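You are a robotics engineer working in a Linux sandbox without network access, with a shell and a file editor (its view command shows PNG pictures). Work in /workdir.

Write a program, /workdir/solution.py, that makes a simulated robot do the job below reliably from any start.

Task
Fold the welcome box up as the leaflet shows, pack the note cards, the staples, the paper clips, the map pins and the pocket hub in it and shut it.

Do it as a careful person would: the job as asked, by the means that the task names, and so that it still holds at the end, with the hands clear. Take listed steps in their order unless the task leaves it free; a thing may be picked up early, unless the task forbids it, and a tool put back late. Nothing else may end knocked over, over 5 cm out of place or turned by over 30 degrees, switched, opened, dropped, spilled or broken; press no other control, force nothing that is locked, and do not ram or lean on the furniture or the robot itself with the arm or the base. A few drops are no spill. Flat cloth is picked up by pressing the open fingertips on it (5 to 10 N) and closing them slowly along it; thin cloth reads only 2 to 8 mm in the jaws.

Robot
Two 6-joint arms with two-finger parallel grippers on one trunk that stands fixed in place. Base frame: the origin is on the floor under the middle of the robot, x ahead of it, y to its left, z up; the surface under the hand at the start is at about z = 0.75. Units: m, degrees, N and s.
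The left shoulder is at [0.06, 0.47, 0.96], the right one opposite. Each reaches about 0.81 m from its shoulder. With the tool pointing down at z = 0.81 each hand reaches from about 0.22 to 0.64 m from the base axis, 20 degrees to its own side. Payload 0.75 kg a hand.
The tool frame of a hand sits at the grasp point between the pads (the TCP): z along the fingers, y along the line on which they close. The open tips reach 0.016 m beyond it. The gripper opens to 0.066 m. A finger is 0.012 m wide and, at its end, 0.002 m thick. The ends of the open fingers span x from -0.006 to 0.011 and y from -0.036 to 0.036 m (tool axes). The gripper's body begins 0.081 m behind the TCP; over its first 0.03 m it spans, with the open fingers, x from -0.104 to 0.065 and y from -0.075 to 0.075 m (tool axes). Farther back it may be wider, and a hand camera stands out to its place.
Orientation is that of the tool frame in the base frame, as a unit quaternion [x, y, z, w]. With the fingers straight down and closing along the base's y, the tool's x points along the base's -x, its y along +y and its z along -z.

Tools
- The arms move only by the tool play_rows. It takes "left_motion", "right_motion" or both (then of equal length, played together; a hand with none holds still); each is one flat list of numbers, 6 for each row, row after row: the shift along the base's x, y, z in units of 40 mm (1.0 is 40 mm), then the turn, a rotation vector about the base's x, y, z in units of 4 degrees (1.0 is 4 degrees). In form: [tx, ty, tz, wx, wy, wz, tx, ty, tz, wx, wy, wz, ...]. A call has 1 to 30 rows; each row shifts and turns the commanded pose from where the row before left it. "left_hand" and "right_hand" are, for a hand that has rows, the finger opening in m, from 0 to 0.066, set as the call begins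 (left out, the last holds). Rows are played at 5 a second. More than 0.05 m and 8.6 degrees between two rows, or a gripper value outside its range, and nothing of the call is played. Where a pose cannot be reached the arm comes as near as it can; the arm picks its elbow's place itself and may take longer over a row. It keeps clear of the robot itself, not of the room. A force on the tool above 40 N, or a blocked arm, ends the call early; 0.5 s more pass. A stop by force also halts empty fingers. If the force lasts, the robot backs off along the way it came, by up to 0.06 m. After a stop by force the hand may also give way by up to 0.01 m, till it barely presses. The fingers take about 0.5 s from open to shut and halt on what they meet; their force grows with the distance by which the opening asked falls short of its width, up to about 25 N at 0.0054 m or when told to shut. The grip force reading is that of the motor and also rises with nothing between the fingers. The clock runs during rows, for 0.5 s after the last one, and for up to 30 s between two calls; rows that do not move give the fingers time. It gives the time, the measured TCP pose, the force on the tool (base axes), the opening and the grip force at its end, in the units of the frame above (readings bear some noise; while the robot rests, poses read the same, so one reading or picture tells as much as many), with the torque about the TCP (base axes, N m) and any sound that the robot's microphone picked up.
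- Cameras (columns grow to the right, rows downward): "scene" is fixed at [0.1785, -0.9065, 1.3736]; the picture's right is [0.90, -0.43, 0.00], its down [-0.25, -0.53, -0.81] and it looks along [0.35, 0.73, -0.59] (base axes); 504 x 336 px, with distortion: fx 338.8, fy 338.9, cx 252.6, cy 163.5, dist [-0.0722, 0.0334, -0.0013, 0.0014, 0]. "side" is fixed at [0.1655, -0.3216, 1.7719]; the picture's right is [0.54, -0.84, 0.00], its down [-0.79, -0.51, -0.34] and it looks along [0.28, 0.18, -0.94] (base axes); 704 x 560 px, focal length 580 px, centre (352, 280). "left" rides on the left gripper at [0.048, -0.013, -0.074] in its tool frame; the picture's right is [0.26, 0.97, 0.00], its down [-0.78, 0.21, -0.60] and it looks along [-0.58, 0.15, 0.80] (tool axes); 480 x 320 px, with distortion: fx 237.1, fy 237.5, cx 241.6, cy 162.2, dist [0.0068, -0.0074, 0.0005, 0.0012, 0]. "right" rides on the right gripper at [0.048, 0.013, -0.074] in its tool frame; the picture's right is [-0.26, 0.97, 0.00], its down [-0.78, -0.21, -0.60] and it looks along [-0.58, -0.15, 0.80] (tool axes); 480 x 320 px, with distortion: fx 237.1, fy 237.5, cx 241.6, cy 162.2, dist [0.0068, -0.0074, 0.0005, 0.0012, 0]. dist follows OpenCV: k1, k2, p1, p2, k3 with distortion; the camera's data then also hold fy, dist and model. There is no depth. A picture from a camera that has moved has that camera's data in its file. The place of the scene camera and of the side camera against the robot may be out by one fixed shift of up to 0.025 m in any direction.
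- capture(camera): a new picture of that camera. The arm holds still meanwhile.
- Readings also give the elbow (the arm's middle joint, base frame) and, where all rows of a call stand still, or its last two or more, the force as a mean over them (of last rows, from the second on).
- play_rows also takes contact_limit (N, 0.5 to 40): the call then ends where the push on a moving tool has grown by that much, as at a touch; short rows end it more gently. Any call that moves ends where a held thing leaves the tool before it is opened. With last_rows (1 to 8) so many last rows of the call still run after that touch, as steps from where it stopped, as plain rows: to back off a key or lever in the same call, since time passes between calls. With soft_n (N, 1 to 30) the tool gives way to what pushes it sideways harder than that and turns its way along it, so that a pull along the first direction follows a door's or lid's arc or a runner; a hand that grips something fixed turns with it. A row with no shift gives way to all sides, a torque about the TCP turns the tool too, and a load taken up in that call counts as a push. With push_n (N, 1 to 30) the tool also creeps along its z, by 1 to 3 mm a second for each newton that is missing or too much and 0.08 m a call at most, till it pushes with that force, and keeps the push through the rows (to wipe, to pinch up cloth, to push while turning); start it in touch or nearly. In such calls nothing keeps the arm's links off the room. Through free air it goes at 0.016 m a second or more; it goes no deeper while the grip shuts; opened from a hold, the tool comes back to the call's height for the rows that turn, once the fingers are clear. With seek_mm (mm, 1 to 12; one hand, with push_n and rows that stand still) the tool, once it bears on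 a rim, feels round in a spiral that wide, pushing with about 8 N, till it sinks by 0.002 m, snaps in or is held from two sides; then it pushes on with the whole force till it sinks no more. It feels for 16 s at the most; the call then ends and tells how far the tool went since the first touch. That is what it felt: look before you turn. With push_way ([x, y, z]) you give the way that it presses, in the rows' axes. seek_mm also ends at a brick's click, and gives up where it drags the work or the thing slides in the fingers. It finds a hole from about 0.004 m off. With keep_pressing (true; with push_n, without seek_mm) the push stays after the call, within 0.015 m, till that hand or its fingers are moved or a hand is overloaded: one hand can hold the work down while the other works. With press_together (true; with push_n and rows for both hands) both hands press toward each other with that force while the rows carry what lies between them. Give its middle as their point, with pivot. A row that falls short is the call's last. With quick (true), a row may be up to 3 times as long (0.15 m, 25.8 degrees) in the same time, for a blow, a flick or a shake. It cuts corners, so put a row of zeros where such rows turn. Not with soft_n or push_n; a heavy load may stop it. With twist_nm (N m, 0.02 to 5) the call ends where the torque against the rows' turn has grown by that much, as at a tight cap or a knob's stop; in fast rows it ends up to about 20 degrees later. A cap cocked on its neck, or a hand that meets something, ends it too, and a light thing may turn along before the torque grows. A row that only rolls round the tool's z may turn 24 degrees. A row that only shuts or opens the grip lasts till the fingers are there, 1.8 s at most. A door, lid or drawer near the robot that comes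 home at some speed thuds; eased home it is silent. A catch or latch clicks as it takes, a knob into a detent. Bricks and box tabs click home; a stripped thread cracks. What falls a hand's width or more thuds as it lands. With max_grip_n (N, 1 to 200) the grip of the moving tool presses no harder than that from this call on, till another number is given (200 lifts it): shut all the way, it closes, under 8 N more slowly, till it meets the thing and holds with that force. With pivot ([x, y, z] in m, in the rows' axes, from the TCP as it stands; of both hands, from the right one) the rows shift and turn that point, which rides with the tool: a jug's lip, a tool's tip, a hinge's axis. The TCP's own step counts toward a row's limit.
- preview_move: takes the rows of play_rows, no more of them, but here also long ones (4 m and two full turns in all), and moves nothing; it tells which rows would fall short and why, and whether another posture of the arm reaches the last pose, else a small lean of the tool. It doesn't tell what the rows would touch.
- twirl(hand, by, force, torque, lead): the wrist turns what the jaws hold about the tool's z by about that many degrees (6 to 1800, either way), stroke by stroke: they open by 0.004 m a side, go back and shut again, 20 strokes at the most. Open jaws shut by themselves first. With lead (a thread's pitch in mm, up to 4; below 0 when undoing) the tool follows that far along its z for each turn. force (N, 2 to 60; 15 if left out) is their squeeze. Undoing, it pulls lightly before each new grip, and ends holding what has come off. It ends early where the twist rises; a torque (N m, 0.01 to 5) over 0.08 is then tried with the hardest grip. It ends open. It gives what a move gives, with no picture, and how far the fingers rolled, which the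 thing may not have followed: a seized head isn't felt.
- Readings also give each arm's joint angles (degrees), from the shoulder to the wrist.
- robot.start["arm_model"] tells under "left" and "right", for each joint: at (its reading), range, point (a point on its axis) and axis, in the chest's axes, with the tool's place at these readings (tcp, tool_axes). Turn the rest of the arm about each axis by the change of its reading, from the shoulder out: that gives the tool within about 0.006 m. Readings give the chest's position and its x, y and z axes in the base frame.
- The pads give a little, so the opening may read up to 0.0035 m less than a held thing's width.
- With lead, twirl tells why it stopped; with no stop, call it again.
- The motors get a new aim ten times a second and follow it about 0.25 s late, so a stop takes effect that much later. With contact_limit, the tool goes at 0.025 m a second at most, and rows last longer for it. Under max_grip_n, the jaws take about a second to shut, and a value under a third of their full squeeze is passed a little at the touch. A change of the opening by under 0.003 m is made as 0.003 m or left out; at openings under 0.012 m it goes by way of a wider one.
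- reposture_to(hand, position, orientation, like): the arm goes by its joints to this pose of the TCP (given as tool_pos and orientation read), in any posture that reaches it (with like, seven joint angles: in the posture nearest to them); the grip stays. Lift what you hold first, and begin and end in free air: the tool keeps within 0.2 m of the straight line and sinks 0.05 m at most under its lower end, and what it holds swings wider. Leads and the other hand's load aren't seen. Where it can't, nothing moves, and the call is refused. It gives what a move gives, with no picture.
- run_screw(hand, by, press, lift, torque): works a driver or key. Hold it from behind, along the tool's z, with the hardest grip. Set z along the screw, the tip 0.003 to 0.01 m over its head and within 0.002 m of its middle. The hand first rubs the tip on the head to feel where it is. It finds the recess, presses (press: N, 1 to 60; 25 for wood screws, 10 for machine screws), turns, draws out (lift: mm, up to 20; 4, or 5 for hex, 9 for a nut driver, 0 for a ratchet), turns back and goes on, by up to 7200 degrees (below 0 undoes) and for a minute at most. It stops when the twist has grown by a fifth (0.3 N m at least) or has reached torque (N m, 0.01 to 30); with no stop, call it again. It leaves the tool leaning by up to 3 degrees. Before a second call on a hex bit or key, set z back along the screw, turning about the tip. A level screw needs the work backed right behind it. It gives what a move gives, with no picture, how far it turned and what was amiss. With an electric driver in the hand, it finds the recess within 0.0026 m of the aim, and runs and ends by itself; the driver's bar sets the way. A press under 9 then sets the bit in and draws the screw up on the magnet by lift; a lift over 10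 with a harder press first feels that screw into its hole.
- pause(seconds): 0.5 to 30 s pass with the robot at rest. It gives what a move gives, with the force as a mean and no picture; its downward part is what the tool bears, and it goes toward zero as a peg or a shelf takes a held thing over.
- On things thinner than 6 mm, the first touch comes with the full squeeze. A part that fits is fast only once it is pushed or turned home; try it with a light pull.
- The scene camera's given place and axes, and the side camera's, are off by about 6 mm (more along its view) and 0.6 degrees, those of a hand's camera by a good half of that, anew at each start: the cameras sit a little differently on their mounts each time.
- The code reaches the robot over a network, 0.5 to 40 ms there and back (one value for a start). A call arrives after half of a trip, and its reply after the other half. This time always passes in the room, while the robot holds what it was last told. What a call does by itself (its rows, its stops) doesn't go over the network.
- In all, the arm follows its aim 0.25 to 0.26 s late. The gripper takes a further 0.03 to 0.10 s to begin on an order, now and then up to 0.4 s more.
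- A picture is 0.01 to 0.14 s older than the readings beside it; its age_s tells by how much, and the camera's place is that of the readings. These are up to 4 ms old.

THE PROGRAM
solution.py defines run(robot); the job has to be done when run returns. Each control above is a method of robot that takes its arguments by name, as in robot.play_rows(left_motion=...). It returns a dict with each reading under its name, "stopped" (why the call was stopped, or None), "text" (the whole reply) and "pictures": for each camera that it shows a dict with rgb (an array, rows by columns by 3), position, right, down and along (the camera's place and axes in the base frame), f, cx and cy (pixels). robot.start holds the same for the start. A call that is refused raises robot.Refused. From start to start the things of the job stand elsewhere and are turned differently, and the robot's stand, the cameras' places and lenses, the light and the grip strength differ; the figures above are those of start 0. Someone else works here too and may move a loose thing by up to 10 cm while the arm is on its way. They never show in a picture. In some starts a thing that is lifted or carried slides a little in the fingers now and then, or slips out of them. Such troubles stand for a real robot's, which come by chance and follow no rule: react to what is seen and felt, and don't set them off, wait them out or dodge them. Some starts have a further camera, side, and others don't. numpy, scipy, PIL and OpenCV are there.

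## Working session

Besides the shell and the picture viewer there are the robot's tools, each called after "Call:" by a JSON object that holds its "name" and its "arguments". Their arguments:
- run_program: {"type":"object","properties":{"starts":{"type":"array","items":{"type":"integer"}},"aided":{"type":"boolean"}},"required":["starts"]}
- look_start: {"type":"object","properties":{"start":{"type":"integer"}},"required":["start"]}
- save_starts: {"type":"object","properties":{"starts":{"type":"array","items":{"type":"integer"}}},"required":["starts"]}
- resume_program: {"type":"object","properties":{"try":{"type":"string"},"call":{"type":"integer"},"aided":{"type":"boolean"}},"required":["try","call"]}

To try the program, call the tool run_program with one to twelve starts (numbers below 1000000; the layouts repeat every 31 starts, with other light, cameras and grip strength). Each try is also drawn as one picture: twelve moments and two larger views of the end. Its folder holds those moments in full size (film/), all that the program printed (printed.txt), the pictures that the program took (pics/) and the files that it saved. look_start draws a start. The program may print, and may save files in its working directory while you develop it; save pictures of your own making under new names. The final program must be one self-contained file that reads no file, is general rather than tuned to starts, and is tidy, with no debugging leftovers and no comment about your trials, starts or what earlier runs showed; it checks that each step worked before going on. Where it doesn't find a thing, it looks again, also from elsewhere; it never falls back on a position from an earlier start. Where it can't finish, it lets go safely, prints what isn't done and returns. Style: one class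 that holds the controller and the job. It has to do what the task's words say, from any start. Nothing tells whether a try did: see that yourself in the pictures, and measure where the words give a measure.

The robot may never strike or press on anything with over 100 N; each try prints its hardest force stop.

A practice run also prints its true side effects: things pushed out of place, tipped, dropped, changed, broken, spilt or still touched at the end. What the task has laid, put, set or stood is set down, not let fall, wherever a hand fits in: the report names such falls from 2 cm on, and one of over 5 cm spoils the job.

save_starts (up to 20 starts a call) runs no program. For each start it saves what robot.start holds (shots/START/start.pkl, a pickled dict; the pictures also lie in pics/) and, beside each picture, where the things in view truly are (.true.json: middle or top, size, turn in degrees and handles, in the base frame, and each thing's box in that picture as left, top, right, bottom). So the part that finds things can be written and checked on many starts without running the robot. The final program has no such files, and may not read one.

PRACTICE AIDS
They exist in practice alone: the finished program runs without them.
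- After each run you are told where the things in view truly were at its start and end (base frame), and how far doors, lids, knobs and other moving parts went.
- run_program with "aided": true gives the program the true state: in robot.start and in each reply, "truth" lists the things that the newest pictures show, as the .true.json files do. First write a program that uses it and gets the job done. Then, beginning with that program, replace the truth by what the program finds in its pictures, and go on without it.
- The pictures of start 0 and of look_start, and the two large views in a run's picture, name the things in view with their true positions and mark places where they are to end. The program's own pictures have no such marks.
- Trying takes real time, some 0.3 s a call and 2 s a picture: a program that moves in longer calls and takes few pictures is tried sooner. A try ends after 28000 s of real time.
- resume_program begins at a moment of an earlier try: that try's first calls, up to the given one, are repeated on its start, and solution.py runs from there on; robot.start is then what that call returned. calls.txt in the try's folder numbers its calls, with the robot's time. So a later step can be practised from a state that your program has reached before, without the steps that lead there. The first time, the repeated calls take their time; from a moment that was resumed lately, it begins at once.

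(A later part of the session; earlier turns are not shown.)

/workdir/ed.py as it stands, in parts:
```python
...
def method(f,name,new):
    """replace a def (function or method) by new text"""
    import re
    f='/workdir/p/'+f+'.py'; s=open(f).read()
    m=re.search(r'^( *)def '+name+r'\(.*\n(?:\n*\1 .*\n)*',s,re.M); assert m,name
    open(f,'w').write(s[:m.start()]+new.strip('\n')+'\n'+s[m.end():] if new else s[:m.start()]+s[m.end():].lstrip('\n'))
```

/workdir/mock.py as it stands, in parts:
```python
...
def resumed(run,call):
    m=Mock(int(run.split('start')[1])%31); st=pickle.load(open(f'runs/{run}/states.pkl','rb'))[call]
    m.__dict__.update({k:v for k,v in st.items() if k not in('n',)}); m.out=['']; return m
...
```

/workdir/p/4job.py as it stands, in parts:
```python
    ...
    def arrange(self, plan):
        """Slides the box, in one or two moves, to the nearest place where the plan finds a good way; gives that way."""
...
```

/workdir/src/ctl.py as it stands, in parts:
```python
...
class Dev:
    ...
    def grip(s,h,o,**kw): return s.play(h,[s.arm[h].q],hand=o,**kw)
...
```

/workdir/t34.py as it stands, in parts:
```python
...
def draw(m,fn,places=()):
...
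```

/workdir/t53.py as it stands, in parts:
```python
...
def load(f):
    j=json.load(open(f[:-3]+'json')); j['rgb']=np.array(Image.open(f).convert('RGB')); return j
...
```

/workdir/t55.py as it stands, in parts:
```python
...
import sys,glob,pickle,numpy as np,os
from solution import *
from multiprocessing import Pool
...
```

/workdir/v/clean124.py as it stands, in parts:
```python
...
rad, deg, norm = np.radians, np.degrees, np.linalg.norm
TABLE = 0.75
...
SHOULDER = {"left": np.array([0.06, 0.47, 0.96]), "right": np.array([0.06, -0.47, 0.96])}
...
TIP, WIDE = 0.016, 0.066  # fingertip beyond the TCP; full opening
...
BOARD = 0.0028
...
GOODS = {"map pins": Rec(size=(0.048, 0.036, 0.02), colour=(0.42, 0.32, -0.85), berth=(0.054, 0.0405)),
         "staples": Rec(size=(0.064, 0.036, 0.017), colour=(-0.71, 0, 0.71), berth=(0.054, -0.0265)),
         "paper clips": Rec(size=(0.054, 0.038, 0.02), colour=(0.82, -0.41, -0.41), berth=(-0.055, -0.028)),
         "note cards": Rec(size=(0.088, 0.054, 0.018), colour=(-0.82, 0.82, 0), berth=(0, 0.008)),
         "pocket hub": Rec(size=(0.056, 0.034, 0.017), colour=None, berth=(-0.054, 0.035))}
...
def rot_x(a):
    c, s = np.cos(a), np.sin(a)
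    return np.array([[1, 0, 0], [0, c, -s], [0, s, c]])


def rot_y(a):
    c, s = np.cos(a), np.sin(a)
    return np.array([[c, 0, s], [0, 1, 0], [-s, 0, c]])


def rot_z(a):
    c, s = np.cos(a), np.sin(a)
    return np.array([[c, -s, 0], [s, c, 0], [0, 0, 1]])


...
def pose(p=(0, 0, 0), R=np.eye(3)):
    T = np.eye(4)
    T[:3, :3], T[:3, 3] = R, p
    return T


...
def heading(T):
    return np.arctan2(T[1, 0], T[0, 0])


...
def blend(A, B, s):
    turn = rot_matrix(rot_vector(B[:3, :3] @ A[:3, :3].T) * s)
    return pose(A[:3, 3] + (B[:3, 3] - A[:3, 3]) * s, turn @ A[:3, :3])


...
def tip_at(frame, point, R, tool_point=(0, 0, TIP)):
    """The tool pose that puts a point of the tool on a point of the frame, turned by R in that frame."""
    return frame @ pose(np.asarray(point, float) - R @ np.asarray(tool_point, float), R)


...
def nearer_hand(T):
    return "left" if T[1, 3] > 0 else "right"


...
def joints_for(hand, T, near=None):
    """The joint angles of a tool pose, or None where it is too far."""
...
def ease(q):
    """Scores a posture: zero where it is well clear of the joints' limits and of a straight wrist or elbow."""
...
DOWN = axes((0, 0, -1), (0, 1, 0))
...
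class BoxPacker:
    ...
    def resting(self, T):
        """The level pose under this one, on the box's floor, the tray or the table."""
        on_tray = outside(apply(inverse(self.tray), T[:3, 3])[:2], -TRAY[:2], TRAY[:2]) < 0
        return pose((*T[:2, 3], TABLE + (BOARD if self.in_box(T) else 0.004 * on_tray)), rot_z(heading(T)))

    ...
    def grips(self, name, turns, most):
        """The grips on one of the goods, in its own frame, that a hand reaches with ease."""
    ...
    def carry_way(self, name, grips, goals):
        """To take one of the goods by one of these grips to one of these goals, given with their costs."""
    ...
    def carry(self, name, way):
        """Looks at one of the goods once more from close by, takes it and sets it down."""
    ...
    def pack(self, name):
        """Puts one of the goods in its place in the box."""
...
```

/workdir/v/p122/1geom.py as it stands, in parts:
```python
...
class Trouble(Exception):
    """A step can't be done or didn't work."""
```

```bash
cd /workdir && pkill -f t55.py; cp solution.py v/sol125.py; sed -i 's/^from solution import \*/sys.path.insert(0,"v")\nfrom sol125 import *\ncv2.setNumThreads(1)/' t55.py && (OMP_NUM_THREADS=1 OPENBLAS_NUM_THREADS=1 nohup python3 t55.py 125 123 122 > v/t55.txt 2>&1 &) ; cat p/2arm.py
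```

```text
class BoxPacker:
    """Drives both arms, keeps a model of the box and the goods up to date, and does the job."""

    def __init__(self, robot):
        self.robot = robot
        self.reading = robot.start
        self.arm = {hand: Rec(mount=np.eye(4), offset=np.zeros(6), eye=np.eye(4), slack=np.zeros(6), lag=np.zeros(6),
                              force=np.zeros(3), opening=WIDE, busy=False, command=None, view=None, q=self.read_joints(hand))
                    for hand in SHOULDER}
        self.place = None  # the pose of the box's floor
        self.angle = {name: 0.0 for name in PANELS}  # of each panel against its parent, in degrees
        self.bar = POOR  # the score that a way has to beat
        self.clicks = 0
        self.tray = None
        self.goods = {}
        self.set_down = set()
        self.near_limit = ([0], [0.2])  # the free part of the table: values of y, and x at each
        self.far_limit = ([0], [0.55])

    # ------------------------------------------------------------------ the arms

    def call(self, control, **arguments):
        """Uses one of the robot's controls; keeps the readings and counts the clicks heard."""
        try:
            reply = getattr(self.robot, control)(**arguments)
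        except self.robot.Refused as refusal:
            raise Trouble(f"{control} was refused: {refusal}") from refusal
        if "left_tool_pos" in reply:
            self.reading = reply
        self.clicks += str(reply.get("heard")).count("click")
        return reply

    def read_pose(self, hand):
        return pose(self.reading[hand + "_tool_pos"],
                    Rotation.from_quat(self.reading[hand + "_orientation"]).as_matrix())

    def read_joints(self, hand):
        return rad(np.array(self.reading[hand + "_joint angles"])[[0, 1, 3, 4, 5, 6]]) * JOINT_SIGN[hand]

    def joints(self, hand):
        """The joint angles at which a faultless arm would have its tool where this one's is."""
        arm, read = self.arm[hand], self.read_joints(hand)
        q = joints_for(hand, arm.mount @ self.read_pose(hand), read)
        return (read if q is None else q) + arm.offset

    def command_for(self, hand, q):
        return inverse(self.arm[hand].mount) @ forward(hand, q - self.arm[hand].offset)

    def tool(self, hand):
        return forward(hand, self.joints(hand))

    def aim(self, hand):
        return forward(hand, self.arm[hand].q)

    def opening(self, hand):
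        return self.reading[hand + "_opening"]

    def reposture(self, hand, q):
        """Goes by the joints; this also makes the commanded pose known, from which rows count."""
        arm = self.arm[hand]
        T = self.command_for(hand, q)
        reply = self.call("reposture_to", hand=hand, position=T[:3, 3].tolist(),
                          orientation=Rotation.from_matrix(T[:3, :3]).as_quat().tolist(),
                          like=np.insert(deg((q - arm.offset) * JOINT_SIGN[hand]), 2, 0).tolist())
        if reply["stopped"]:
            self.settle()
            raise Trouble(f"the {hand} arm stopped: {reply['stopped']}")
        arm.command, arm.q, arm.force = T, q, np.zeros(3)

    def settle(self):
        """After a stop the commands are where the arms have got to."""
        for hand, arm in self.arm.items():
            arm.command, arm.q, arm.force = self.holding(hand), self.joints(hand), np.zeros(3)

    def holding(self, hand):
        """The command that keeps an arm where it is against its own weight."""
        q = self.read_joints(hand)
        sag = rad(SAG * weight_torques(link_frames(hand, q)))
        return forward(hand, q - sag) @ inverse(forward(hand, q)) @ self.read_pose(hand)

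    def true_up(self, hand):
        """In free air, what the tool is off its aim tells how far the command is from what it was taken to be."""
        arm, tool, aim = self.arm[hand], self.tool(hand), self.aim(hand)
        if norm(self.reading[hand + "_ft_force"]) < 15:
            arm.command = pose(arm.command[:3, 3] + tool[:3, 3] - aim[:3, 3], tool[:3, :3] @ aim[:3, :3].T @ arm.command[:3, :3])

    def sync(self, hand):
        self.reposture(hand, self.joints(hand) - rad([0, 1.5, 0, 0, 0, 0]))

    def play(self, hand, path, opening=None, force=None, **options):
        """Plays joint angles as rows, allowing for sag and friction; force is what the fingertips are to exert."""
        arm = self.arm[hand]
        before = arm.force
        if force is not None:
            arm.force = np.array(force, float)
        if not before.any():
            arm.lag = np.zeros(6)
        if opening is not None:
            options[hand + "_hand"] = arm.opening = float(np.clip(opening, 0, WIDE))
        commands = [arm.command]
        for i, q in enumerate(path):
            frames = link_frames(hand, q)
            weight = weight_torques(frames)
            force = before + (arm.force - before) * min(1, (i + 1) / min(3, len(path)))
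            push = joint_torques(frames, 5, apply(frames[5], (0, 0, TIP)), force)
            step = (q - arm.q) / rad(0.15)
            arm.slack = np.clip(step, -0.5, 0.5) if arm.force[2] < -4 else np.clip(arm.slack + step, -1, 1)
            lead = (STICK + STICK_LOAD * abs(weight - 1.4 * push)) * arm.slack + GIVE * push - SAG * weight
            for goal in in_rows(arm.command, [self.command_for(hand, q + arm.lag + rad(lead))], 0.24, 42):
                commands.append(goal)
                arm.q, arm.command = q, goal
        while len(commands) > 1:
            reply = self.call("play_rows", **{hand + "_motion": as_rows(commands[:31])}, **options)
            options.pop(hand + "_hand", None)
            done = int(re.search(r"row (\d+)", reply["stopped"])[1]) if "left the tool" in str(reply["stopped"]) else 30
            for _ in range(4):
                if "left the tool" in str(reply["stopped"]):  # a panel gave way: both arms take up their loads again
                    back = {hand: commands[done], OTHER[hand]: self.arm[OTHER[hand]].command}
                    reply = self.call("play_rows", **{h + "_motion": as_rows([blend(self.holding(h), T, s / 3) for s in range(4)])
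                                                      for h, T in back.items()})
            if reply["stopped"] or any("out of reach" in key for key in reply):
                self.settle()
                raise Trouble(f"the {hand} arm stopped: {reply['stopped'] or 'a row fell short'}")
            commands = commands[done:]
        if norm((self.tool(hand) - self.aim(hand))[:3, 3]) > 0.03 and norm(self.reading[hand + "_ft_force"]) > 15:
            self.settle()
            raise Trouble(f"something is in the {hand} hand's way")

    def move(self, hand, *poses, speed=0.1, spin=30, **options):
        """Goes straight through the poses."""
        path = joint_path(hand, in_rows(self.aim(hand), poses, speed, spin), self.arm[hand].q)
        if path is None:
            raise Trouble(f"the {hand} arm can't follow its path")
        self.play(hand, path, **options)

    def stay(self, hand, rows=1, **options):
        self.play(hand, [self.arm[hand].q] * rows, **options)

    def await_jaws(self, hand):
        for _ in range(8):
            before = self.opening(hand)
            self.stay(hand)
            if abs(self.opening(hand) - before) < 0.0008:
                break

    def wait(self, seconds):
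        self.call("pause", seconds=seconds)

    def room(self, hand, path, opening, touch=0, angles=()):
        """The least clearance along a path; below the height of touch the fingers may meet the box and the table."""
        parts = [arm_points(hand, q, opening) for q in path[::max(1, len(path) // 10)] + path[-1:]]
        fingers, body = (np.vstack(part) for part in zip(*parts))
        whole = np.vstack([fingers, body])
        loose = np.vstack([fingers[fingers[:, 2] > touch], body])
        gaps = [self.furniture_room(whole), loose[:, 2].min() - TABLE - 0.002,
                np.maximum(self.table_room(fingers) - 0.005, 3 * (fingers[:, 2] - TABLE - 0.006)).min()]
        if self.place is not None:
            for name, frame in panel_frames(self.place, self.angle | dict(angles)).items():
                gaps.append(outside(apply(inverse(frame), loose), *PANELS[name].extent).min() - 0.005)
        return np.nanmin(gaps)

    def apart(self, hand, path, opening):
        """How near a path comes to the other arm."""
        other = self.arm[OTHER[hand]]
        return cKDTree(self.cloud(OTHER[hand], [other.q], other.opening)).query(self.cloud(hand, path, opening))[0].min()

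    @staticmethod
    def cloud(hand, path, opening):
        return np.vstack([np.vstack(arm_points(hand, q, opening)) for q in path[::max(1, len(path) // 6)] + path[-1:]])

    def furniture_room(self, points, under=0):
        """How far points stay from the stand (low ones pass under it), the shoulders, the tray and the table's back."""
        x, y, z = points.T
        gaps = [np.maximum(x - np.where(z < under, 0.08, 0.193), z - 0.86),
                np.maximum(np.hypot(x - 0.06, abs(y) - 0.47) - 0.11, abs(z - 0.97) - 0.12),
                np.minimum(np.interp(y, *self.far_limit) - x, y + 0.7) + 0.7 * (z - TABLE)]
        if self.tray is not None:
            gaps += [outside(apply(inverse(self.tray), points), -size - (0, 0, 1), size) for size in (TRAY + (0.004, 0.004, 0), TRAY + (-0.015, -0.015, 0.017))]
        return np.min(gaps)

    def table_room(self, points):
        """How far points lie behind the table's near edge."""
        return points[:, 0] - np.interp(points[:, 1], *self.near_limit)

    def route(self, hand, goal, height, opening):
        """Joint angles up to a height, over, and down to the goal; None where something is in the way."""
        def raised(T):
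            return pose((0, 0, max(0, height - T[2, 3]))) @ T

        start = self.aim(hand)
        up = joint_path(hand, in_rows(start, [raised(start)], 0.15, 30), self.arm[hand].q) or [self.arm[hand].q]
        approaches = (joint_path(hand, in_rows(goal, [goal, T], 0.12, 30)) for T in (raised(goal), goal @ pose((0, 0, -0.06)), goal))
        down = next(filter(None, approaches), None)
        if down is None:
            return None
        change = down[-1] - up[-1]
        n = 1 + int(max(deg(np.abs(change[[0, 3, 4, 5]]).sum() + abs(change[1] + change[2])) / 7.5,
                        deg(np.abs(change[:3]).max()) / 3.5))
        over = [up[-1] + change * i / n for i in range(n + 1)]
        lifted = [joints_for(hand, raised(forward(hand, q)), q) for q in over]
        if all(joint_room(q) > 2 and q[4] > rad(7) for q in lifted):
            over = lifted
        least = min(0, self.room(hand, up[-1:], opening), self.room(hand, down[-1:], opening))
        near = min(0.04, self.apart(hand, [up[0], down[0]], opening)) - 0.012
        if self.room(hand, over, opening) >= least - 1e-4 and all(self.apart(hand, part, opening) > near for part in (up, over, over[1:], down)):
            return up, over, down[::-1]

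    def travel(self, hand, goal, height=0.84, detour=True, **options):
        """Goes over everything to a pose; if need be, the other arm and then this one are parked first."""
        opening, q = options.get("opening", self.arm[hand].opening), joints_for(hand, goal)
        if q is None:
            raise Trouble(f"the {hand} arm doesn't reach that far")
        for gap in (0.05, 0.2):
            with suppress(Trouble):
                self.make_room(hand, np.linspace(self.arm[hand].q, q, 6).tolist(), gap)
            if route := next(filter(None, (self.route(hand, goal, height + more, opening) for more in (0, 0.04, 0.08, 0.14, 0.2))), None):
                break
        else:
            if not detour:
                raise Trouble(f"the {hand} arm finds no way")
            self.park(hand)
            return self.travel(hand, goal, height, False, **options)
        up, over, down = route
        self.play(hand, up + over[1:-1] + down[:1], **options)
        self.true_up(hand)
        if np.abs(down[-1] - down[0]).max() > 1e-3:
            self.play(hand, down)
            self.true_up(hand)

    def park(self, hand):
        goal = leaning(hand, SHOULDER[hand] * (1, 0.9, 1) + (0.27, 0, 0), 10)
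        if norm(goal - self.aim(hand)) > 0.02:
            self.travel(hand, goal, 0.9, False)

    def make_room(self, hand, path, gap=0.05):
        """Parks the other arm if it is idle and near this path."""
        other = self.arm[OTHER[hand]]
        if self.apart(hand, path[1:], WIDE) < gap and not other.force.any() and not other.busy:
            self.arm[hand].busy = True
            try:
                self.park(OTHER[hand])
            finally:
                self.arm[hand].busy = False

    def rated(self, ways, pose_of, steps, opening, touch, angles, spread):
        """The ways that their arms follow with ease and room, best first, down to a spread of scores."""
        for way in ways:
            way.score = -way.cost
            for step in (steps[-1], steps[0], steps[len(steps) // 2]):
                if way.score > self.bar:
                    way.score = min(way.score, ease(joints_for(way.hand, pose_of(way, *step))) - way.cost)
        found, bar = [], self.bar
        for way in sorted(ways, key=lambda way: -way.score):
            if way.score <= bar:
                break
            way.poses = [pose_of(way, *step) for step in steps]
            way.path = joint_path(way.hand, in_rows(way.poses[0], way.poses, 0.2, 40))
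            if way.path:
                way.score = min(map(ease, way.path)) - way.cost - 0.5 * np.abs(np.diff(way.path, axis=0)).sum()
                way.score += tightness(self.room(way.hand, way.path, opening, touch, angles)) if way.score > bar else 0
                if way.score > bar:
                    way.cloud, bar = self.cloud(way.hand, way.path, opening), max(bar, way.score - spread)
                    found.append(way)
        return sorted(found, key=lambda way: -way.score)

    def best(self, ways, pose_of, steps, opening, holds=(), moves=(), touch=np.inf):
        """The best way or None; with holds, also the one for the other hand while panels move to these angles."""
        ways = self.rated(ways, pose_of, steps, opening, touch, dict.fromkeys(moves, np.nan), 8 if holds else 0)
        if not ways or not holds:
            return ways[0] if ways else None
        holds = self.rated([hold for hold in holds if any(way.hand != hold.hand for way in ways)], self.over,
                           [[0.006], [0]], 0.02, holds[0].down[2, 3] + 0.002, moves, 12)
        found, bar = None, self.bar
        for way, hold in product(ways, holds):
            score = min(way.score, hold.score)
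            if hold.hand != way.hand and score > bar:
                score += tightness(cKDTree(hold.cloud).query(way.cloud, distance_upper_bound=0.05)[0].min() - 0.04)
                if score > bar:
                    found, bar = Rec(**vars(way) | dict(hold=hold, score=score)), score
        return found

    def press(self, hand, newtons):
        """Bears down with the fingertips, which are in touch; the aim counts from where they really rest."""
        arm = self.arm[hand]
        self.stay(hand, 2, force=(0, 0, -0.5 * newtons))
        arm.lag = self.joints(hand) - arm.q
        self.stay(hand, 2, force=(0, 0, -newtons))

    def catch_up(self, hand):
        """Makes up for most of what a loaded arm trails its aim, unless it pushes hard already."""
        arm = self.arm[hand]
        if norm(self.reading[hand + "_ft_force"]) < 20:
            arm.lag = arm.lag + 0.6 * np.clip(arm.q - self.joints(hand), -rad(2), rad(2))
```

```bash
cd /workdir && cat mock.py m1.py t34.py | cut -c1-260; grep -n "GOODS" -A8 p/1geom.py | head -30; grep -n "^[A-Z_, ]* = " p/1geom.py
```

```text
from lib import *
import traceback
EDGE={}
class Mock(BoxPacker):
    def __init__(s,n):
        st=pickle.load(open(f'shots/{n}/start.pkl','rb')); super().__init__(Rec(start=st,Refused=KeyError)); s.out=[]; s.rows=0; s.tr=things(n)
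        s.place=truebox(s.tr); V=[]
        try: s.tray,s.near_limit,s.far_limit=pickle.load(open(f'v/map{n}.pkl','rb'))
        except OSError:
            for c in ('scene','side'):
                v=view_of(st['pictures'][c]); v.pose=s.place@inverse(search_box(v,[s.place],s.angle,0.06,0.004)[0])@v.pose; V.append(v)
            s.map_table(V)
            c=np.array([s.tr[k]['centre'] for k in ('note cards','map pins','pocket hub') if k in s.tr])
            if norm(s.tray[:2,3]-(c[0]+c[1:].mean(0))[:2]/2)>0.05:
                d=c[1:].mean(0)-c[0]; s.tray=pose((*(c[0]+c[1:].mean(0))[:2]/2,TABLE),rot_z(np.arctan2(d[1],d[0])+np.pi/2)); print('tray fixed',n)
            pickle.dump((s.tray,s.near_limit,s.far_limit),open(f'v/map{n}.pkl','wb'))
        for h in SHOULDER: s.robot.capture=lambda camera:st; BoxPacker.snap(s,h)
        s.robot=Rec(start=st,Refused=KeyError)
        for h in SHOULDER: s.park(h)
    def p(s,*a): pass
    def note(s,*a): pass
    def mark(s,*a): pass
    def play(s,hand,path,opening=None,force=None,**o):
        a=s.arm[hand]; a.q=path[-1]; s.rows+=len(path)+2.5
        if opening is not None: a.opening=opening
        if force is not None: a.force=np.array(force,float)
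    def reposture(s,h,q): s.arm[h].q=q; s.out.append('REPOST')
    def joints(s,h): return s.arm[h].q
    def tool(s,h): return s.aim(h)
    def opening(s,h): return s.arm[h].opening
    def true_up(s,h): pass
    def catch_up(s,h): pass
    def press(s,h,n): s.stay(h,4,force=(0,0,-n))
    def wait(s,t): s.rows+=5*t
    def snap(s,h): return Rec(q=s.arm[h].q,pose=s.aim(h)@SIGHT)
    def track(s,v,e,names,reach,earlier=None):
        s.clicks=2
        if earlier and len(sys.argv)==2: c=apply(inverse(s.crease(names[0])),v.pose[:3,3]); print(names[0],round(e[names[0]]),round(deg(np.arctan2(c[2],c[0]-.045))),round(c[1]*100),round(bearing(s,e,names[0],v.pose[:3,3])[2],2),end=" | ")
        return Rec(sure=True,place=s.place,angles=e,hits=1,share=1)
    def shift_box(s,g): s.out.append(f'>({g[0,3]*100:.0f},{g[1,3]*100:.0f},{deg(heading(g))%360:.0f})'); super().shift_box(g)
    def arrange(s,*a):
        w=super().arrange(*a); t=f'{w.hand[0]}{-w.score:.0f}'
        if t!=s.out[-1]: s.out.append(t)
        return w
def dry(n):
    m=Mock(n); t=time.time(); m.out.append(f'{n}:({m.place[0,3]*100:.0f},{m.place[1,3]*100:.0f},{deg(heading(m.place))%360:.0f})')
    try: job(m)
    except Trouble as e: m.out.append('FAIL '+str(e)[:40]+' in '+'/'.join(f.name for f in traceback.extract_tb(e.__traceback__)[2:5]))
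    return ' '.join(m.out)+f' T{m.rows/5:.0f} cpu{time.time()-t:.0f}'
def main(j):
    global job; job=j
    from multiprocessing import Pool
    cv2.setNumThreads(1)
    for r in Pool(2).imap(dry,[int(a) for a in sys.argv[1:]] or range(31)): print(r,flush=True)
def why(s,hand,poses,opening,others=(),touch=np.inf):
    path=joint_path(hand,in_rows(poses[0],poses,0.2,40))
    if path is None: return print('nopath',[None if joints_for(hand,T) is None else deg(joints_for(hand,T)).round().astype(int).tolist() for T in (poses[0],poses[len(poses)//2],poses[-1])])
    f,b=(np.vstack(p) for p in zip(*[arm_points(hand,q,opening) for q in path])); w=np.vstack([f,b]); l=np.vstack([f[f[:,2]>touch],b]); x,y,z=w.T
    g=dict(stand=np.maximum(x-.198,z-.865).min(),far=(np.interp(y,*s.far_limit)-x+.7*(z-TABLE)).min(),tray=(outside(apply(inverse(s.tray),w),-TRAY-(0,0,1),TRAY+(0,0,.018))-.004).min(),table=l[:,2].min()-TABLE-.002,edge=np.maximum(s.table_room(f)-.005,3*(f[:,2]
    for n,F in panel_frames(s.place,s.angle).items(): g[n]=outside(apply(inverse(F),l),*PANELS[n].extent).min()-.005
    if len(others): g['other']=cKDTree(others).query(w)[0].min()-.04
    q=deg(path); print({k:round(v*1000) for k,v in g.items() if v<.008},'jr',round(min(map(joint_room,path))),'q5',q[:,4].min().round(),'q3',q[:,2].min().round(),'swing',np.abs(np.diff(q,axis=0)).sum().round()); return path
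def resumed(run,call):
    m=Mock(int(run.split('start')[1])%31); st=pickle.load(open(f'runs/{run}/states.pkl','rb'))[call]
    m.__dict__.update({k:v for k,v in st.items() if k not in('n',)}); m.out=['']; return m
def _spot(s,view,name,near,reach):
    t=s.tr[name]; return s.goods.setdefault(name,near if reach==0.007 else s.resting(pose(t['centre'],rot_z(rad(t['yaw'])))))
def _carry(s,name,way):
    s.opening=lambda h:np.abs(way.grip[:2,1])@GOODS[name].size[:2]; s.out.append(name[-4:]+'%d/%d'%tuple(abs(deg(way.grip[:2,2])).round())); BoxPacker.carry(s,name,way); del s.opening
Mock.spot=_spot; Mock.carry=_carry
from mock import *
import copy
Mock.survey=lambda s:None
Mock.measure_lid=lambda s:[s.peer(h,apply(s.place,(0,0,0.05)),0.3,SHOULDER[h]) for h in SHOULDER] and 90
def p(s,*a):
    if a[0]=='TROUBLE': s.out.append('/'.join(f.name for f in traceback.extract_tb(a[1].__traceback__)[1:])); save(s,'F'); raise a[1]
    if a[0]=='NOT DONE': s.out.append('FAIL '+str(a[1])[:25])
def save(s,k): pickle.dump({a:v for a,v in s.__dict__.items() if a not in('robot','reading') and not callable(v)},open(f'v/st{s.out[0].split(":")[0]}{k}.pkl','wb'))
def load(n,k):
    m=Mock(n); m.__dict__.update(pickle.load(open(f'v/st{n}{k}.pkl','rb'))); m.out=m.out[:1]; return m
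def mark(s,w): k=w.split()[2][:3].upper(); s.out.append('|'+k[0]); save(s,k)
Mock.p=p; Mock.mark=mark
if __name__=='__main__': main(lambda d:d.work())
from m1 import *
def draw(m,fn,places=()):
    S=800; im=np.full((640,960,3),255,np.uint8)
    P=lambda p:np.int32(np.c_[(0.3-np.array(p)[...,1].ravel())*S,(0.85-np.array(p)[...,0].ravel())*S])
    for ys,xs in (m.near_limit,m.far_limit): cv2.polylines(im,[P(np.c_[xs,ys])],False,(0,0,255))
    cv2.polylines(im,[P(apply(m.tray,np.array([(1,1,0),(1,-1,0),(-1,-1,0),(-1,1,0)])*TRAY))],True,(0,0,0),2)
    cv2.circle(im,tuple(P([SHOULDER['right']])[0]),int(.11*S),(0,0,0))
    for pl,c in zip((m.place,*places),((255,0,0),(0,160,0),(160,0,160),(0,160,160))):
        for k,F in panel_frames(pl,m.angle).items(): o=PANELS[k].outline; cv2.polylines(im,[P(apply(F,np.c_[o,0*o[:,0]]))],True,c)
    for x in np.arange(.1,.9,.1): cv2.putText(im,f'{x:.1f}',(0,int((.85-x)*S)),0,.4,(0,0,0))
    for y in np.arange(-.8,.3,.1): cv2.putText(im,f'{y:.1f}',(int((.3-y)*S),630),0,.4,(0,0,0))
    cv2.imwrite(fn,cv2.resize(im,None,fx=.7,fy=.7,interpolation=cv2.INTER_AREA))
if __name__=='__main__':
    m=load(8,'SID'); draw(m,'v/a.png',[load(8,'EAR').place])
50:GOODS = {"map pins": Rec(size=(0.048, 0.036, 0.02), colour=(0.42, 0.32, -0.85), berth=(0.054, 0.0405)),
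51-         "staples": Rec(size=(0.064, 0.036, 0.017), colour=(-0.71, 0, 0.71), berth=(0.054, -0.0265)),
52-         "paper clips": Rec(size=(0.054, 0.038, 0.02), colour=(0.82, -0.41, -0.41), berth=(-0.055, -0.028)),
53-         "note cards": Rec(size=(0.088, 0.054, 0.018), colour=(-0.82, 0.82, 0), berth=(0, 0.008)),
54-         "pocket hub": Rec(size=(0.056, 0.034, 0.017), colour=None, berth=(-0.054, 0.035))}
55-
56-# Rolling the front wall shut: the outer fingertip out from and above its crease, tilt, opening, push inward and down.
57-LOCKING = [(0.1, 0.025, 50, 0.042, 0, 0), (0.066, 0.025, 50, 0.042, 1, 0), (0.047, 0.029, 50, 0.05, 2, 0),
58-           (0.02, 0.029, 50, 0.05, 5, 2), (0.01, 0.027, 50, 0.046, 6, 6), (0.004, 0.023, 50, 0.042, 4, 8),
21:TABLE = 0.75
22:TRAY = np.array([0.085, 0.15, 0.008])  # half width, half length, height
23:OTHER = {"left": "right", "right": "left"}
26:SHOULDER = {"left": np.array([0.06, 0.47, 0.96]), "right": np.array([0.06, -0.47, 0.96])}
27:JOINT_SIGN = {"left": np.array([-1.0, 1, 1, -1, 1, -1]), "right": np.ones(6)}
28:JOINT_LOW = rad([-175, -104, 2, -175, -105, -175])
29:JOINT_HIGH = rad([175, 70, 178, 175, 126, 175])
30:JOINT_AXIS = (2, 1, 1, 2, 1, 2)
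31:MASSES = ((1, 0.79, (0.02, 0, 0.22)), (2, 0.32, (0, 0, 0.105)), (3, 0.41, (0, 0, 0.05)),
33:GIVE = np.array([1.0, 0.27, 0.27, 2.0, 1.1, 5])  # degrees per N m of a push
34:SAG = np.array([0, 0.17, 0.22, 1.0, 0.6, 5])  # degrees per N m of these masses
35:STICK = np.array([0.25, 0.1, 0.22, 0.1, 0.13, 0.25])  # degrees lost to friction
36:STICK_LOAD = np.array([0, 0.095, 0.07, 0, 0, 0])  # more of them per N m
37:TIP, WIDE = 0.016, 0.066  # fingertip beyond the TCP; full opening
38:GOOD, POOR = -6, -45  # scores of a way that needs no bettering, and of a useless one
39:SHIFT_COST = (40, 40, 6)  # off the score for sliding the box, per m and per radian
42:BOARD = 0.0028
43:KEEP = 0.59  # the share of a bend that a crease keeps
44:FRONT = ("front wall", "wall top", "inner wall")
45:RAISED, SPRUNG, LOCKED, SEATED = (dict(zip(FRONT, angles)) for angles in ((45, 30, 3), (52, 47, 60), (90, 78, 101), (90, 90, 90)))
46:MIDDLE_HOLDS = [(0, 0.015, BOARD), (0.035, 0.012, BOARD), (-0.035, 0.012, BOARD), (0, 0, BOARD)]
47:FLOOR_HOLDS = [(0, 0.02, BOARD), (0, 0.05, BOARD), *MIDDLE_HOLDS[1:], (0, 0.072, BOARD)]
50:GOODS = {"map pins": Rec(size=(0.048, 0.036, 0.02), colour=(0.42, 0.32, -0.85), berth=(0.054, 0.0405)),
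57:LOCKING = [(0.1, 0.025, 50, 0.042, 0, 0), (0.066, 0.025, 50, 0.042, 1, 0), (0.047, 0.029, 50, 0.05, 2, 0),
62:RELOCKING = [(0.01, 0.07, -7, 0.029, 0, 0), (0.007, 0.008, -7, 0.029, 0, 0), *LOCKING[-2:]]
64:SWEEP = [(60, 4, 0.095, 65), (80, 6, 0.06, 60), (90, 10, 0.045, 55), (90, 25, 0.042, 54), (90, 40, 0.042, 53),
94:    T = np.eye(4)
194:    M = (rot_z(q1) @ rot_y(q2 + bend + crook)).T @ T[:3, :3]
```

```bash
cd /workdir && cat lib.py | head -20; cat > t56.py <<'E'
from t34 import *
st=pickle.load(open('runs/125_start250/states.pkl','rb')); print([k for k in st if k>940])
for c in (970,991,1014):
    m=resumed('125_start250',c); n='pocket hub'
    T=m.goods[n]; print(c,T[:2,3],deg(heading(T)),m.place[:2,3],deg(heading(m.place)))
    G=m.grips(n,(0,180),42); print([(g.hand[0],*deg(g.grip[:2,2]).round().astype(int).tolist(),round(g.cost)) for g in G])
    x,y=GOODS[n].berth; goals=[(0, m.place @ pose((x, y, BOARD), rot_z(turn))) for turn in rad([90, -90])]
    for g in G[::3]:
        for _,goal in goals:
            P=[pose((0, 0, z)) @ blend(T, goal, s) @ g.grip for s,z in [(0, 0.035), (0.25, 0.064), (0.6, 0.064), (1, 0.064), (1, 0.026), (1, 0)]]
            if joints_for(g.hand,P[-1]) is not None: print(g.hand[0],deg(g.grip[:2,2]).round(),end=' '); why(m,g.hand,P,0.022,touch=TABLE+0.03)
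draw(m,'v/a.png')
E
OMP_NUM_THREADS=1 python3 t56.py x y 2>&1 | cut -c1-330
```

```text
import glob,pickle,json,time,sys
for f in sorted(glob.glob('/workdir/p/1*.py')): exec(open(f).read())
exec(''.join(open(f).read() for f in sorted(glob.glob('/workdir/p/[2-9]*.py'))))
np.set_printoptions(precision=4,suppress=True,linewidth=200)
FLAT={n:0.0 for n in PANELS}
def things(n):
    return {t['name'].replace('welcome box ',''):t for c in ('left','right','side','scene') for f in glob.glob(f'/workdir/shots/{n}/pics/000_{c}.true.json') for t in json.load(open(f))['things']}
def truebox(tr,fresh=None):
    a=[(0,0)];b=[tr['welcome box']['centre'][:2]]
    for k,p in PANELS.items():
        if p.parent=='floor' and k in tr and (fresh is None or k in fresh): a.append(p.crease[:2,3]);b.append(tr[k]['pivot'][:2])
    a=np.array(a)@[1,1j];b=np.array(b)@[1,1j]
    yaw=np.angle(((b-b.mean())*np.conj(a-a.mean())).sum()+0.004*np.exp(1j*rad(tr['welcome box']['yaw']))); c=b.mean()-a.mean()*np.exp(1j*yaw)
    return pose([c.real,c.imag,0.75],rot_z(yaw))
def perr(A,B): return np.r_[(A[:2,3]-B[:2,3])*1000,deg(wrap(heading(A)-heading(B)))].round(1)
def draw(view,fit,z=1):
    im=cv2.resize(np.clip(view.rgb*230/np.percentile(view.rgb,98),0,255).astype(np.uint8),None,fx=z,fy=z,interpolation=cv2.INTER_CUBIC); s=fit.seen
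    for p,k,w,m,o in zip(project(view,on_panels(fit.place,fit.angles,s.panel,s.point),fit.camera),s.kind,s.weight,fit.miss,s.open):
        if o: cv2.circle(im,tuple(int(v) for v in ((p+.5)*z-.5)*16),18,[(0,255,0),(0,200,255),(255,255,0),(0,140,0)][k] if w>0.1 and abs(m)<1 else (255,0,0),-1,cv2.LINE_AA,4)
    return im
[953, 970, 991, 1005, 1014, 1030, 1048]
970 [0.557  0.1854] 28.0 [ 0.3684 -0.1105] -179.29157348636602
[('l', 0, 0, 4), ('l', 0, -10, 4), ('l', -10, -10, 6), ('l', 10, 0, 1), ('l', 10, 10, 13), ('l', 10, -10, 5), ('l', -18, -9, 11), ('l', 18, 0, 1), ('l', 18, 9, 9), ('l', 18, -9, 5), ('l', 29, 0, 1), ('l', 29, 9, 7), ('l', 29, -9, 5), ('l', 38, 0, 2), ('l', 38, 7, 7), ('l', 38, -7, 6), ('l', 0, 0, 3), ('l', 0, -10, 5), ('l', 10, 
991 [0.4229 0.0474] -35.99999999999999 [ 0.3666 -0.1106] -179.13361698358855
[('l', 0, 0, 0), ('l', 0, 10, 6), ('l', 0, -10, 4), ('l', -10, -10, 12), ('l', 10, 0, 0), ('l', 10, 10, 4), ('l', 10, -10, 4), ('l', 18, 0, 1), ('l', 18, 9, 5), ('l', 18, -9, 5), ('l', 29, 0, 1), ('l', 29, 9, 5), ('l', 29, -9, 6), ('l', 38, 0, 7), ('l', 38, 7, 6), ('l', 0, 0, 5), ('l', 0, 10, 6), ('l', 10, 0, 3), ('l', 10, 10, 5
l [38.  7.] nopath [[-57, 36, 100, 74, 22, 97], [-55, 61, 43, -25, 38, -128], [-55, 67, 43, -29, 33, -123]]
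1014 [0.4205 0.0455] -36.999999999999986 [ 0.3537 -0.138 ] -162.64680728516637
[('l', 0, 0, 0), ('l', 0, 10, 6), ('l', 0, -10, 4), ('l', -10, -10, 12), ('l', 10, 0, 0), ('l', 10, 10, 4), ('l', 10, -10, 4), ('l', 18, 0, 1), ('l', 18, 9, 5), ('l', 18, -9, 5), ('l', 29, 0, 1), ('l', 29, 9, 5), ('l', 29, -9, 6), ('l', 38, 0, 8), ('l', 38, 7, 6), ('l', 0, 0, 5), ('l', 0, 10, 6), ('l', 10, 0, 4), ('l', 10, 10, 5
```

View /workdir/v/a.png

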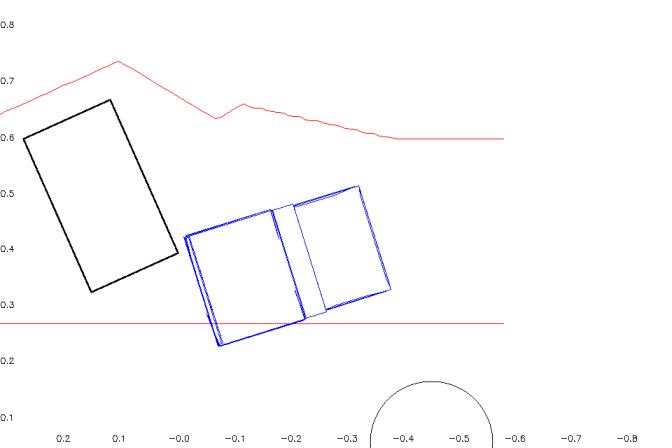

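```bash
cd /workdir && mkdir -p v/p125 && cp p/*.py v/p125/ && cat ed.py && cat v/t55.txt; ls -la v/margins.pkl; pgrep -f t55.py; grep -n "def ease" -A8 p/1geom.py; grep -n "def nearer_hand" -A3 p/1geom.py; grep -n "^from\|^import" p/1geom.py
```

```text
def sub(f,a,b):
    f='/workdir/p/'+f+'.py'; s=open(f).read(); assert s.count(a)==1,(f,s.count(a),a); open(f,'w').write(s.replace(a,b))
def method(f,name,new):
    """replace a def (function or method) by new text"""
    import re
    f='/workdir/p/'+f+'.py'; s=open(f).read()
    m=re.search(r'^( *)def '+name+r'\(.*\n(?:\n*\1 .*\n)*',s,re.M); assert m,name
    open(f,'w').write(s[:m.start()]+new.strip('\n')+'\n'+s[m.end():] if new else s[:m.start()]+s[m.end():].lstrip('\n'))
20814
20842
20843
207:def ease(q):
208-    """Scores a posture: zero where it is well clear of the joints' limits and of a straight wrist or elbow."""
209-    if q is None:
210-        return -np.inf
211-    elbow, roll, wrist = deg(q[2:5])
212-    return (min(0, joint_room(q) - 15) + 0.3 * min(0, elbow - 55) + min(0, 95 - abs(roll))
213-            + 0.5 * min(0, wrist - 20) + 3 * min(0, wrist - 13) - 0.5 * abs(q[5]))
214-
215-
168:def nearer_hand(T):
169-    return "left" if T[1, 3] > 0 else "right"
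170-
171-
7:import re
8:from contextlib import suppress
9:from functools import lru_cache, partial
10:from itertools import product
11:from types import SimpleNamespace as Rec
13:import cv2
14:import numpy as np
15:from scipy.ndimage import gaussian_filter1d
16:from scipy.optimize import least_squares
17:from scipy.spatial import cKDTree
18:from scipy.spatial.transform import Rotationls: cannot access 'v/margins.pkl': No such file or directory
```

```bash
cd /workdir && ps -o pid,etime,time,stat,cmd -p 20814,20842,20843; python3 - <<'E'
from ed import *
method('7pack','grips','''
    @staticmethod
    def grips(T, turns, most):
        """The grips on one of the goods at a pose, in its own frame, that a hand reaches with ease."""
        grips = []
        for hand, turn, tilt, lean in product(SHOULDER, turns, (0, 10, -10, 18, -18, 30, -30, 42, -42), (0, 10, -10)):
            grip = tip_at(pose(R=rot_z(rad(turn))), (-0.00022 * tilt, 0, 0.004 + 0.00008 * abs(tilt) + 0.0002 * abs(lean)),
                          rot_x(rad(lean)) @ rot_y(rad(tilt)) @ DOWN, (0.0025, 0, TIP))
            if abs(tilt) <= most and (strain := -ease(joints_for(hand, T @ grip))) < 15:
                grips.append(Rec(hand=hand, grip=grip, cost=0.6 * strain + 0.03 * abs(tilt) + 0.4 * abs(lean)))
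        return grips

    def packing_grips(self, name, T):
        """The grips with which one of the goods also fits into its place in the box."""
        return self.grips(T, (0, 180), 18 if GOODS[name].berth[1] < 0 else 42)

    def berths(self, name):
        return [self.place @ pose((*GOODS[name].berth, BOARD), rot_z(turn)) for turn in rad([90, -90])]
''')
method('7pack','bring_nearer','''
    def bring_nearer(self, name):
        """Sets one of the goods down on a free spot of the tray from where a hand gets it into the box more easily."""
        spots, costs = [], []
        for x, y, turn in product((-0.035, 0.035), np.linspace(-0.1, 0.1, 7), rad(range(0, 360, 30))):
            T = self.resting(self.tray @ pose((x, y, 0), rot_z(turn)))
            if all(norm(T[:3, 3] - there[:3, 3]) > 0.065 for other, there in self.goods.items() if other != name):
                onward = [grip.cost - 0.6 * ease(joints_for(grip.hand, berth @ grip.grip))
                          for grip, berth in product(self.packing_grips(name, T), self.berths(name))]
                spots.append(T)
                costs.append(min(onward + [18]) + 40 * norm(T[:2, 3] - (0.3, 0)) + 12 * abs((T[:3, 3] - SHOULDER[nearer_hand(T)]) @ T[:3, 1]))
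        way = spots and self.carry_way(name, self.grips(self.goods[name], range(0, 360, 90 if GOODS[name].size[0] < 0.06 else 180), 42),
                                       [(cost - min(costs), T) for cost, T in zip(costs, spots)])
        if not way:
            raise Trouble(f"the {name} can't be reached")
        self.carry(name, way)
''')
method('7pack','packing_way','''
    def packing_way(self, name):
        """To carry one of the goods to its place, with the box slid to where that is easy."""
        grips = self.packing_grips(name, self.goods[name])
        if not grips:
            raise Trouble(f"the {name} can't be gripped")
        return self.arrange(lambda: self.carry_way(name, grips, [(0, berth) for berth in self.berths(name)]))
''')
E
cat > t57.py <<'E'
from t34 import *
for c in (970,1014):
    m=resumed('125_start250',c); n='pocket hub'; m.out=['0:']; t=time.time()
    try: m.pack(n)
    except Trouble as e: print('FAIL',e)
    print(m.out,m.goods[n][:2,3],time.time()-t)
E
OMP_NUM_THREADS=1 python3 t57.py x y
```

```text
  PID     ELAPSED     TIME STAT CMD
  File "/workdir/t57.py", line 4, in <module>
    try: m.pack(n)
         ~~~~~~^^^
  File "<string>", line 1195, in pack
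  File "<string>", line 1086, in seek
  File "<string>", line 1075, in glance
  File "<string>", line 337, in peer
  File "<string>", line 331, in cost
AttributeError: 'NoneType' object has no attribute 'hidden'
```

```bash
cd /workdir && python3 - <<'E'
s=open('mock.py').read()
s=s.replace("    m.__dict__.update({k:v for k,v in st.items() if k not in('n',)}); m.out=['']; return m","    V={h:a.view for h,a in m.arm.items()}; m.__dict__.update({k:v for k,v in st.items() if k not in('n',)}); m.out=['']\n    for h,a in m.arm.items(): a.view=V[h]\n    return m")
open('mock.py','w').write(s)
E
OMP_NUM_THREADS=1 python3 t57.py x y
```

```text
['0:', ' hub0/10', 'r8', ' hub18/9'] [ 0.4229 -0.1448] 33.43490552902222
['0:', ' hub0/0', 'r6', ' hub29/0'] [ 0.4157 -0.1553] 32.96207356452942
```

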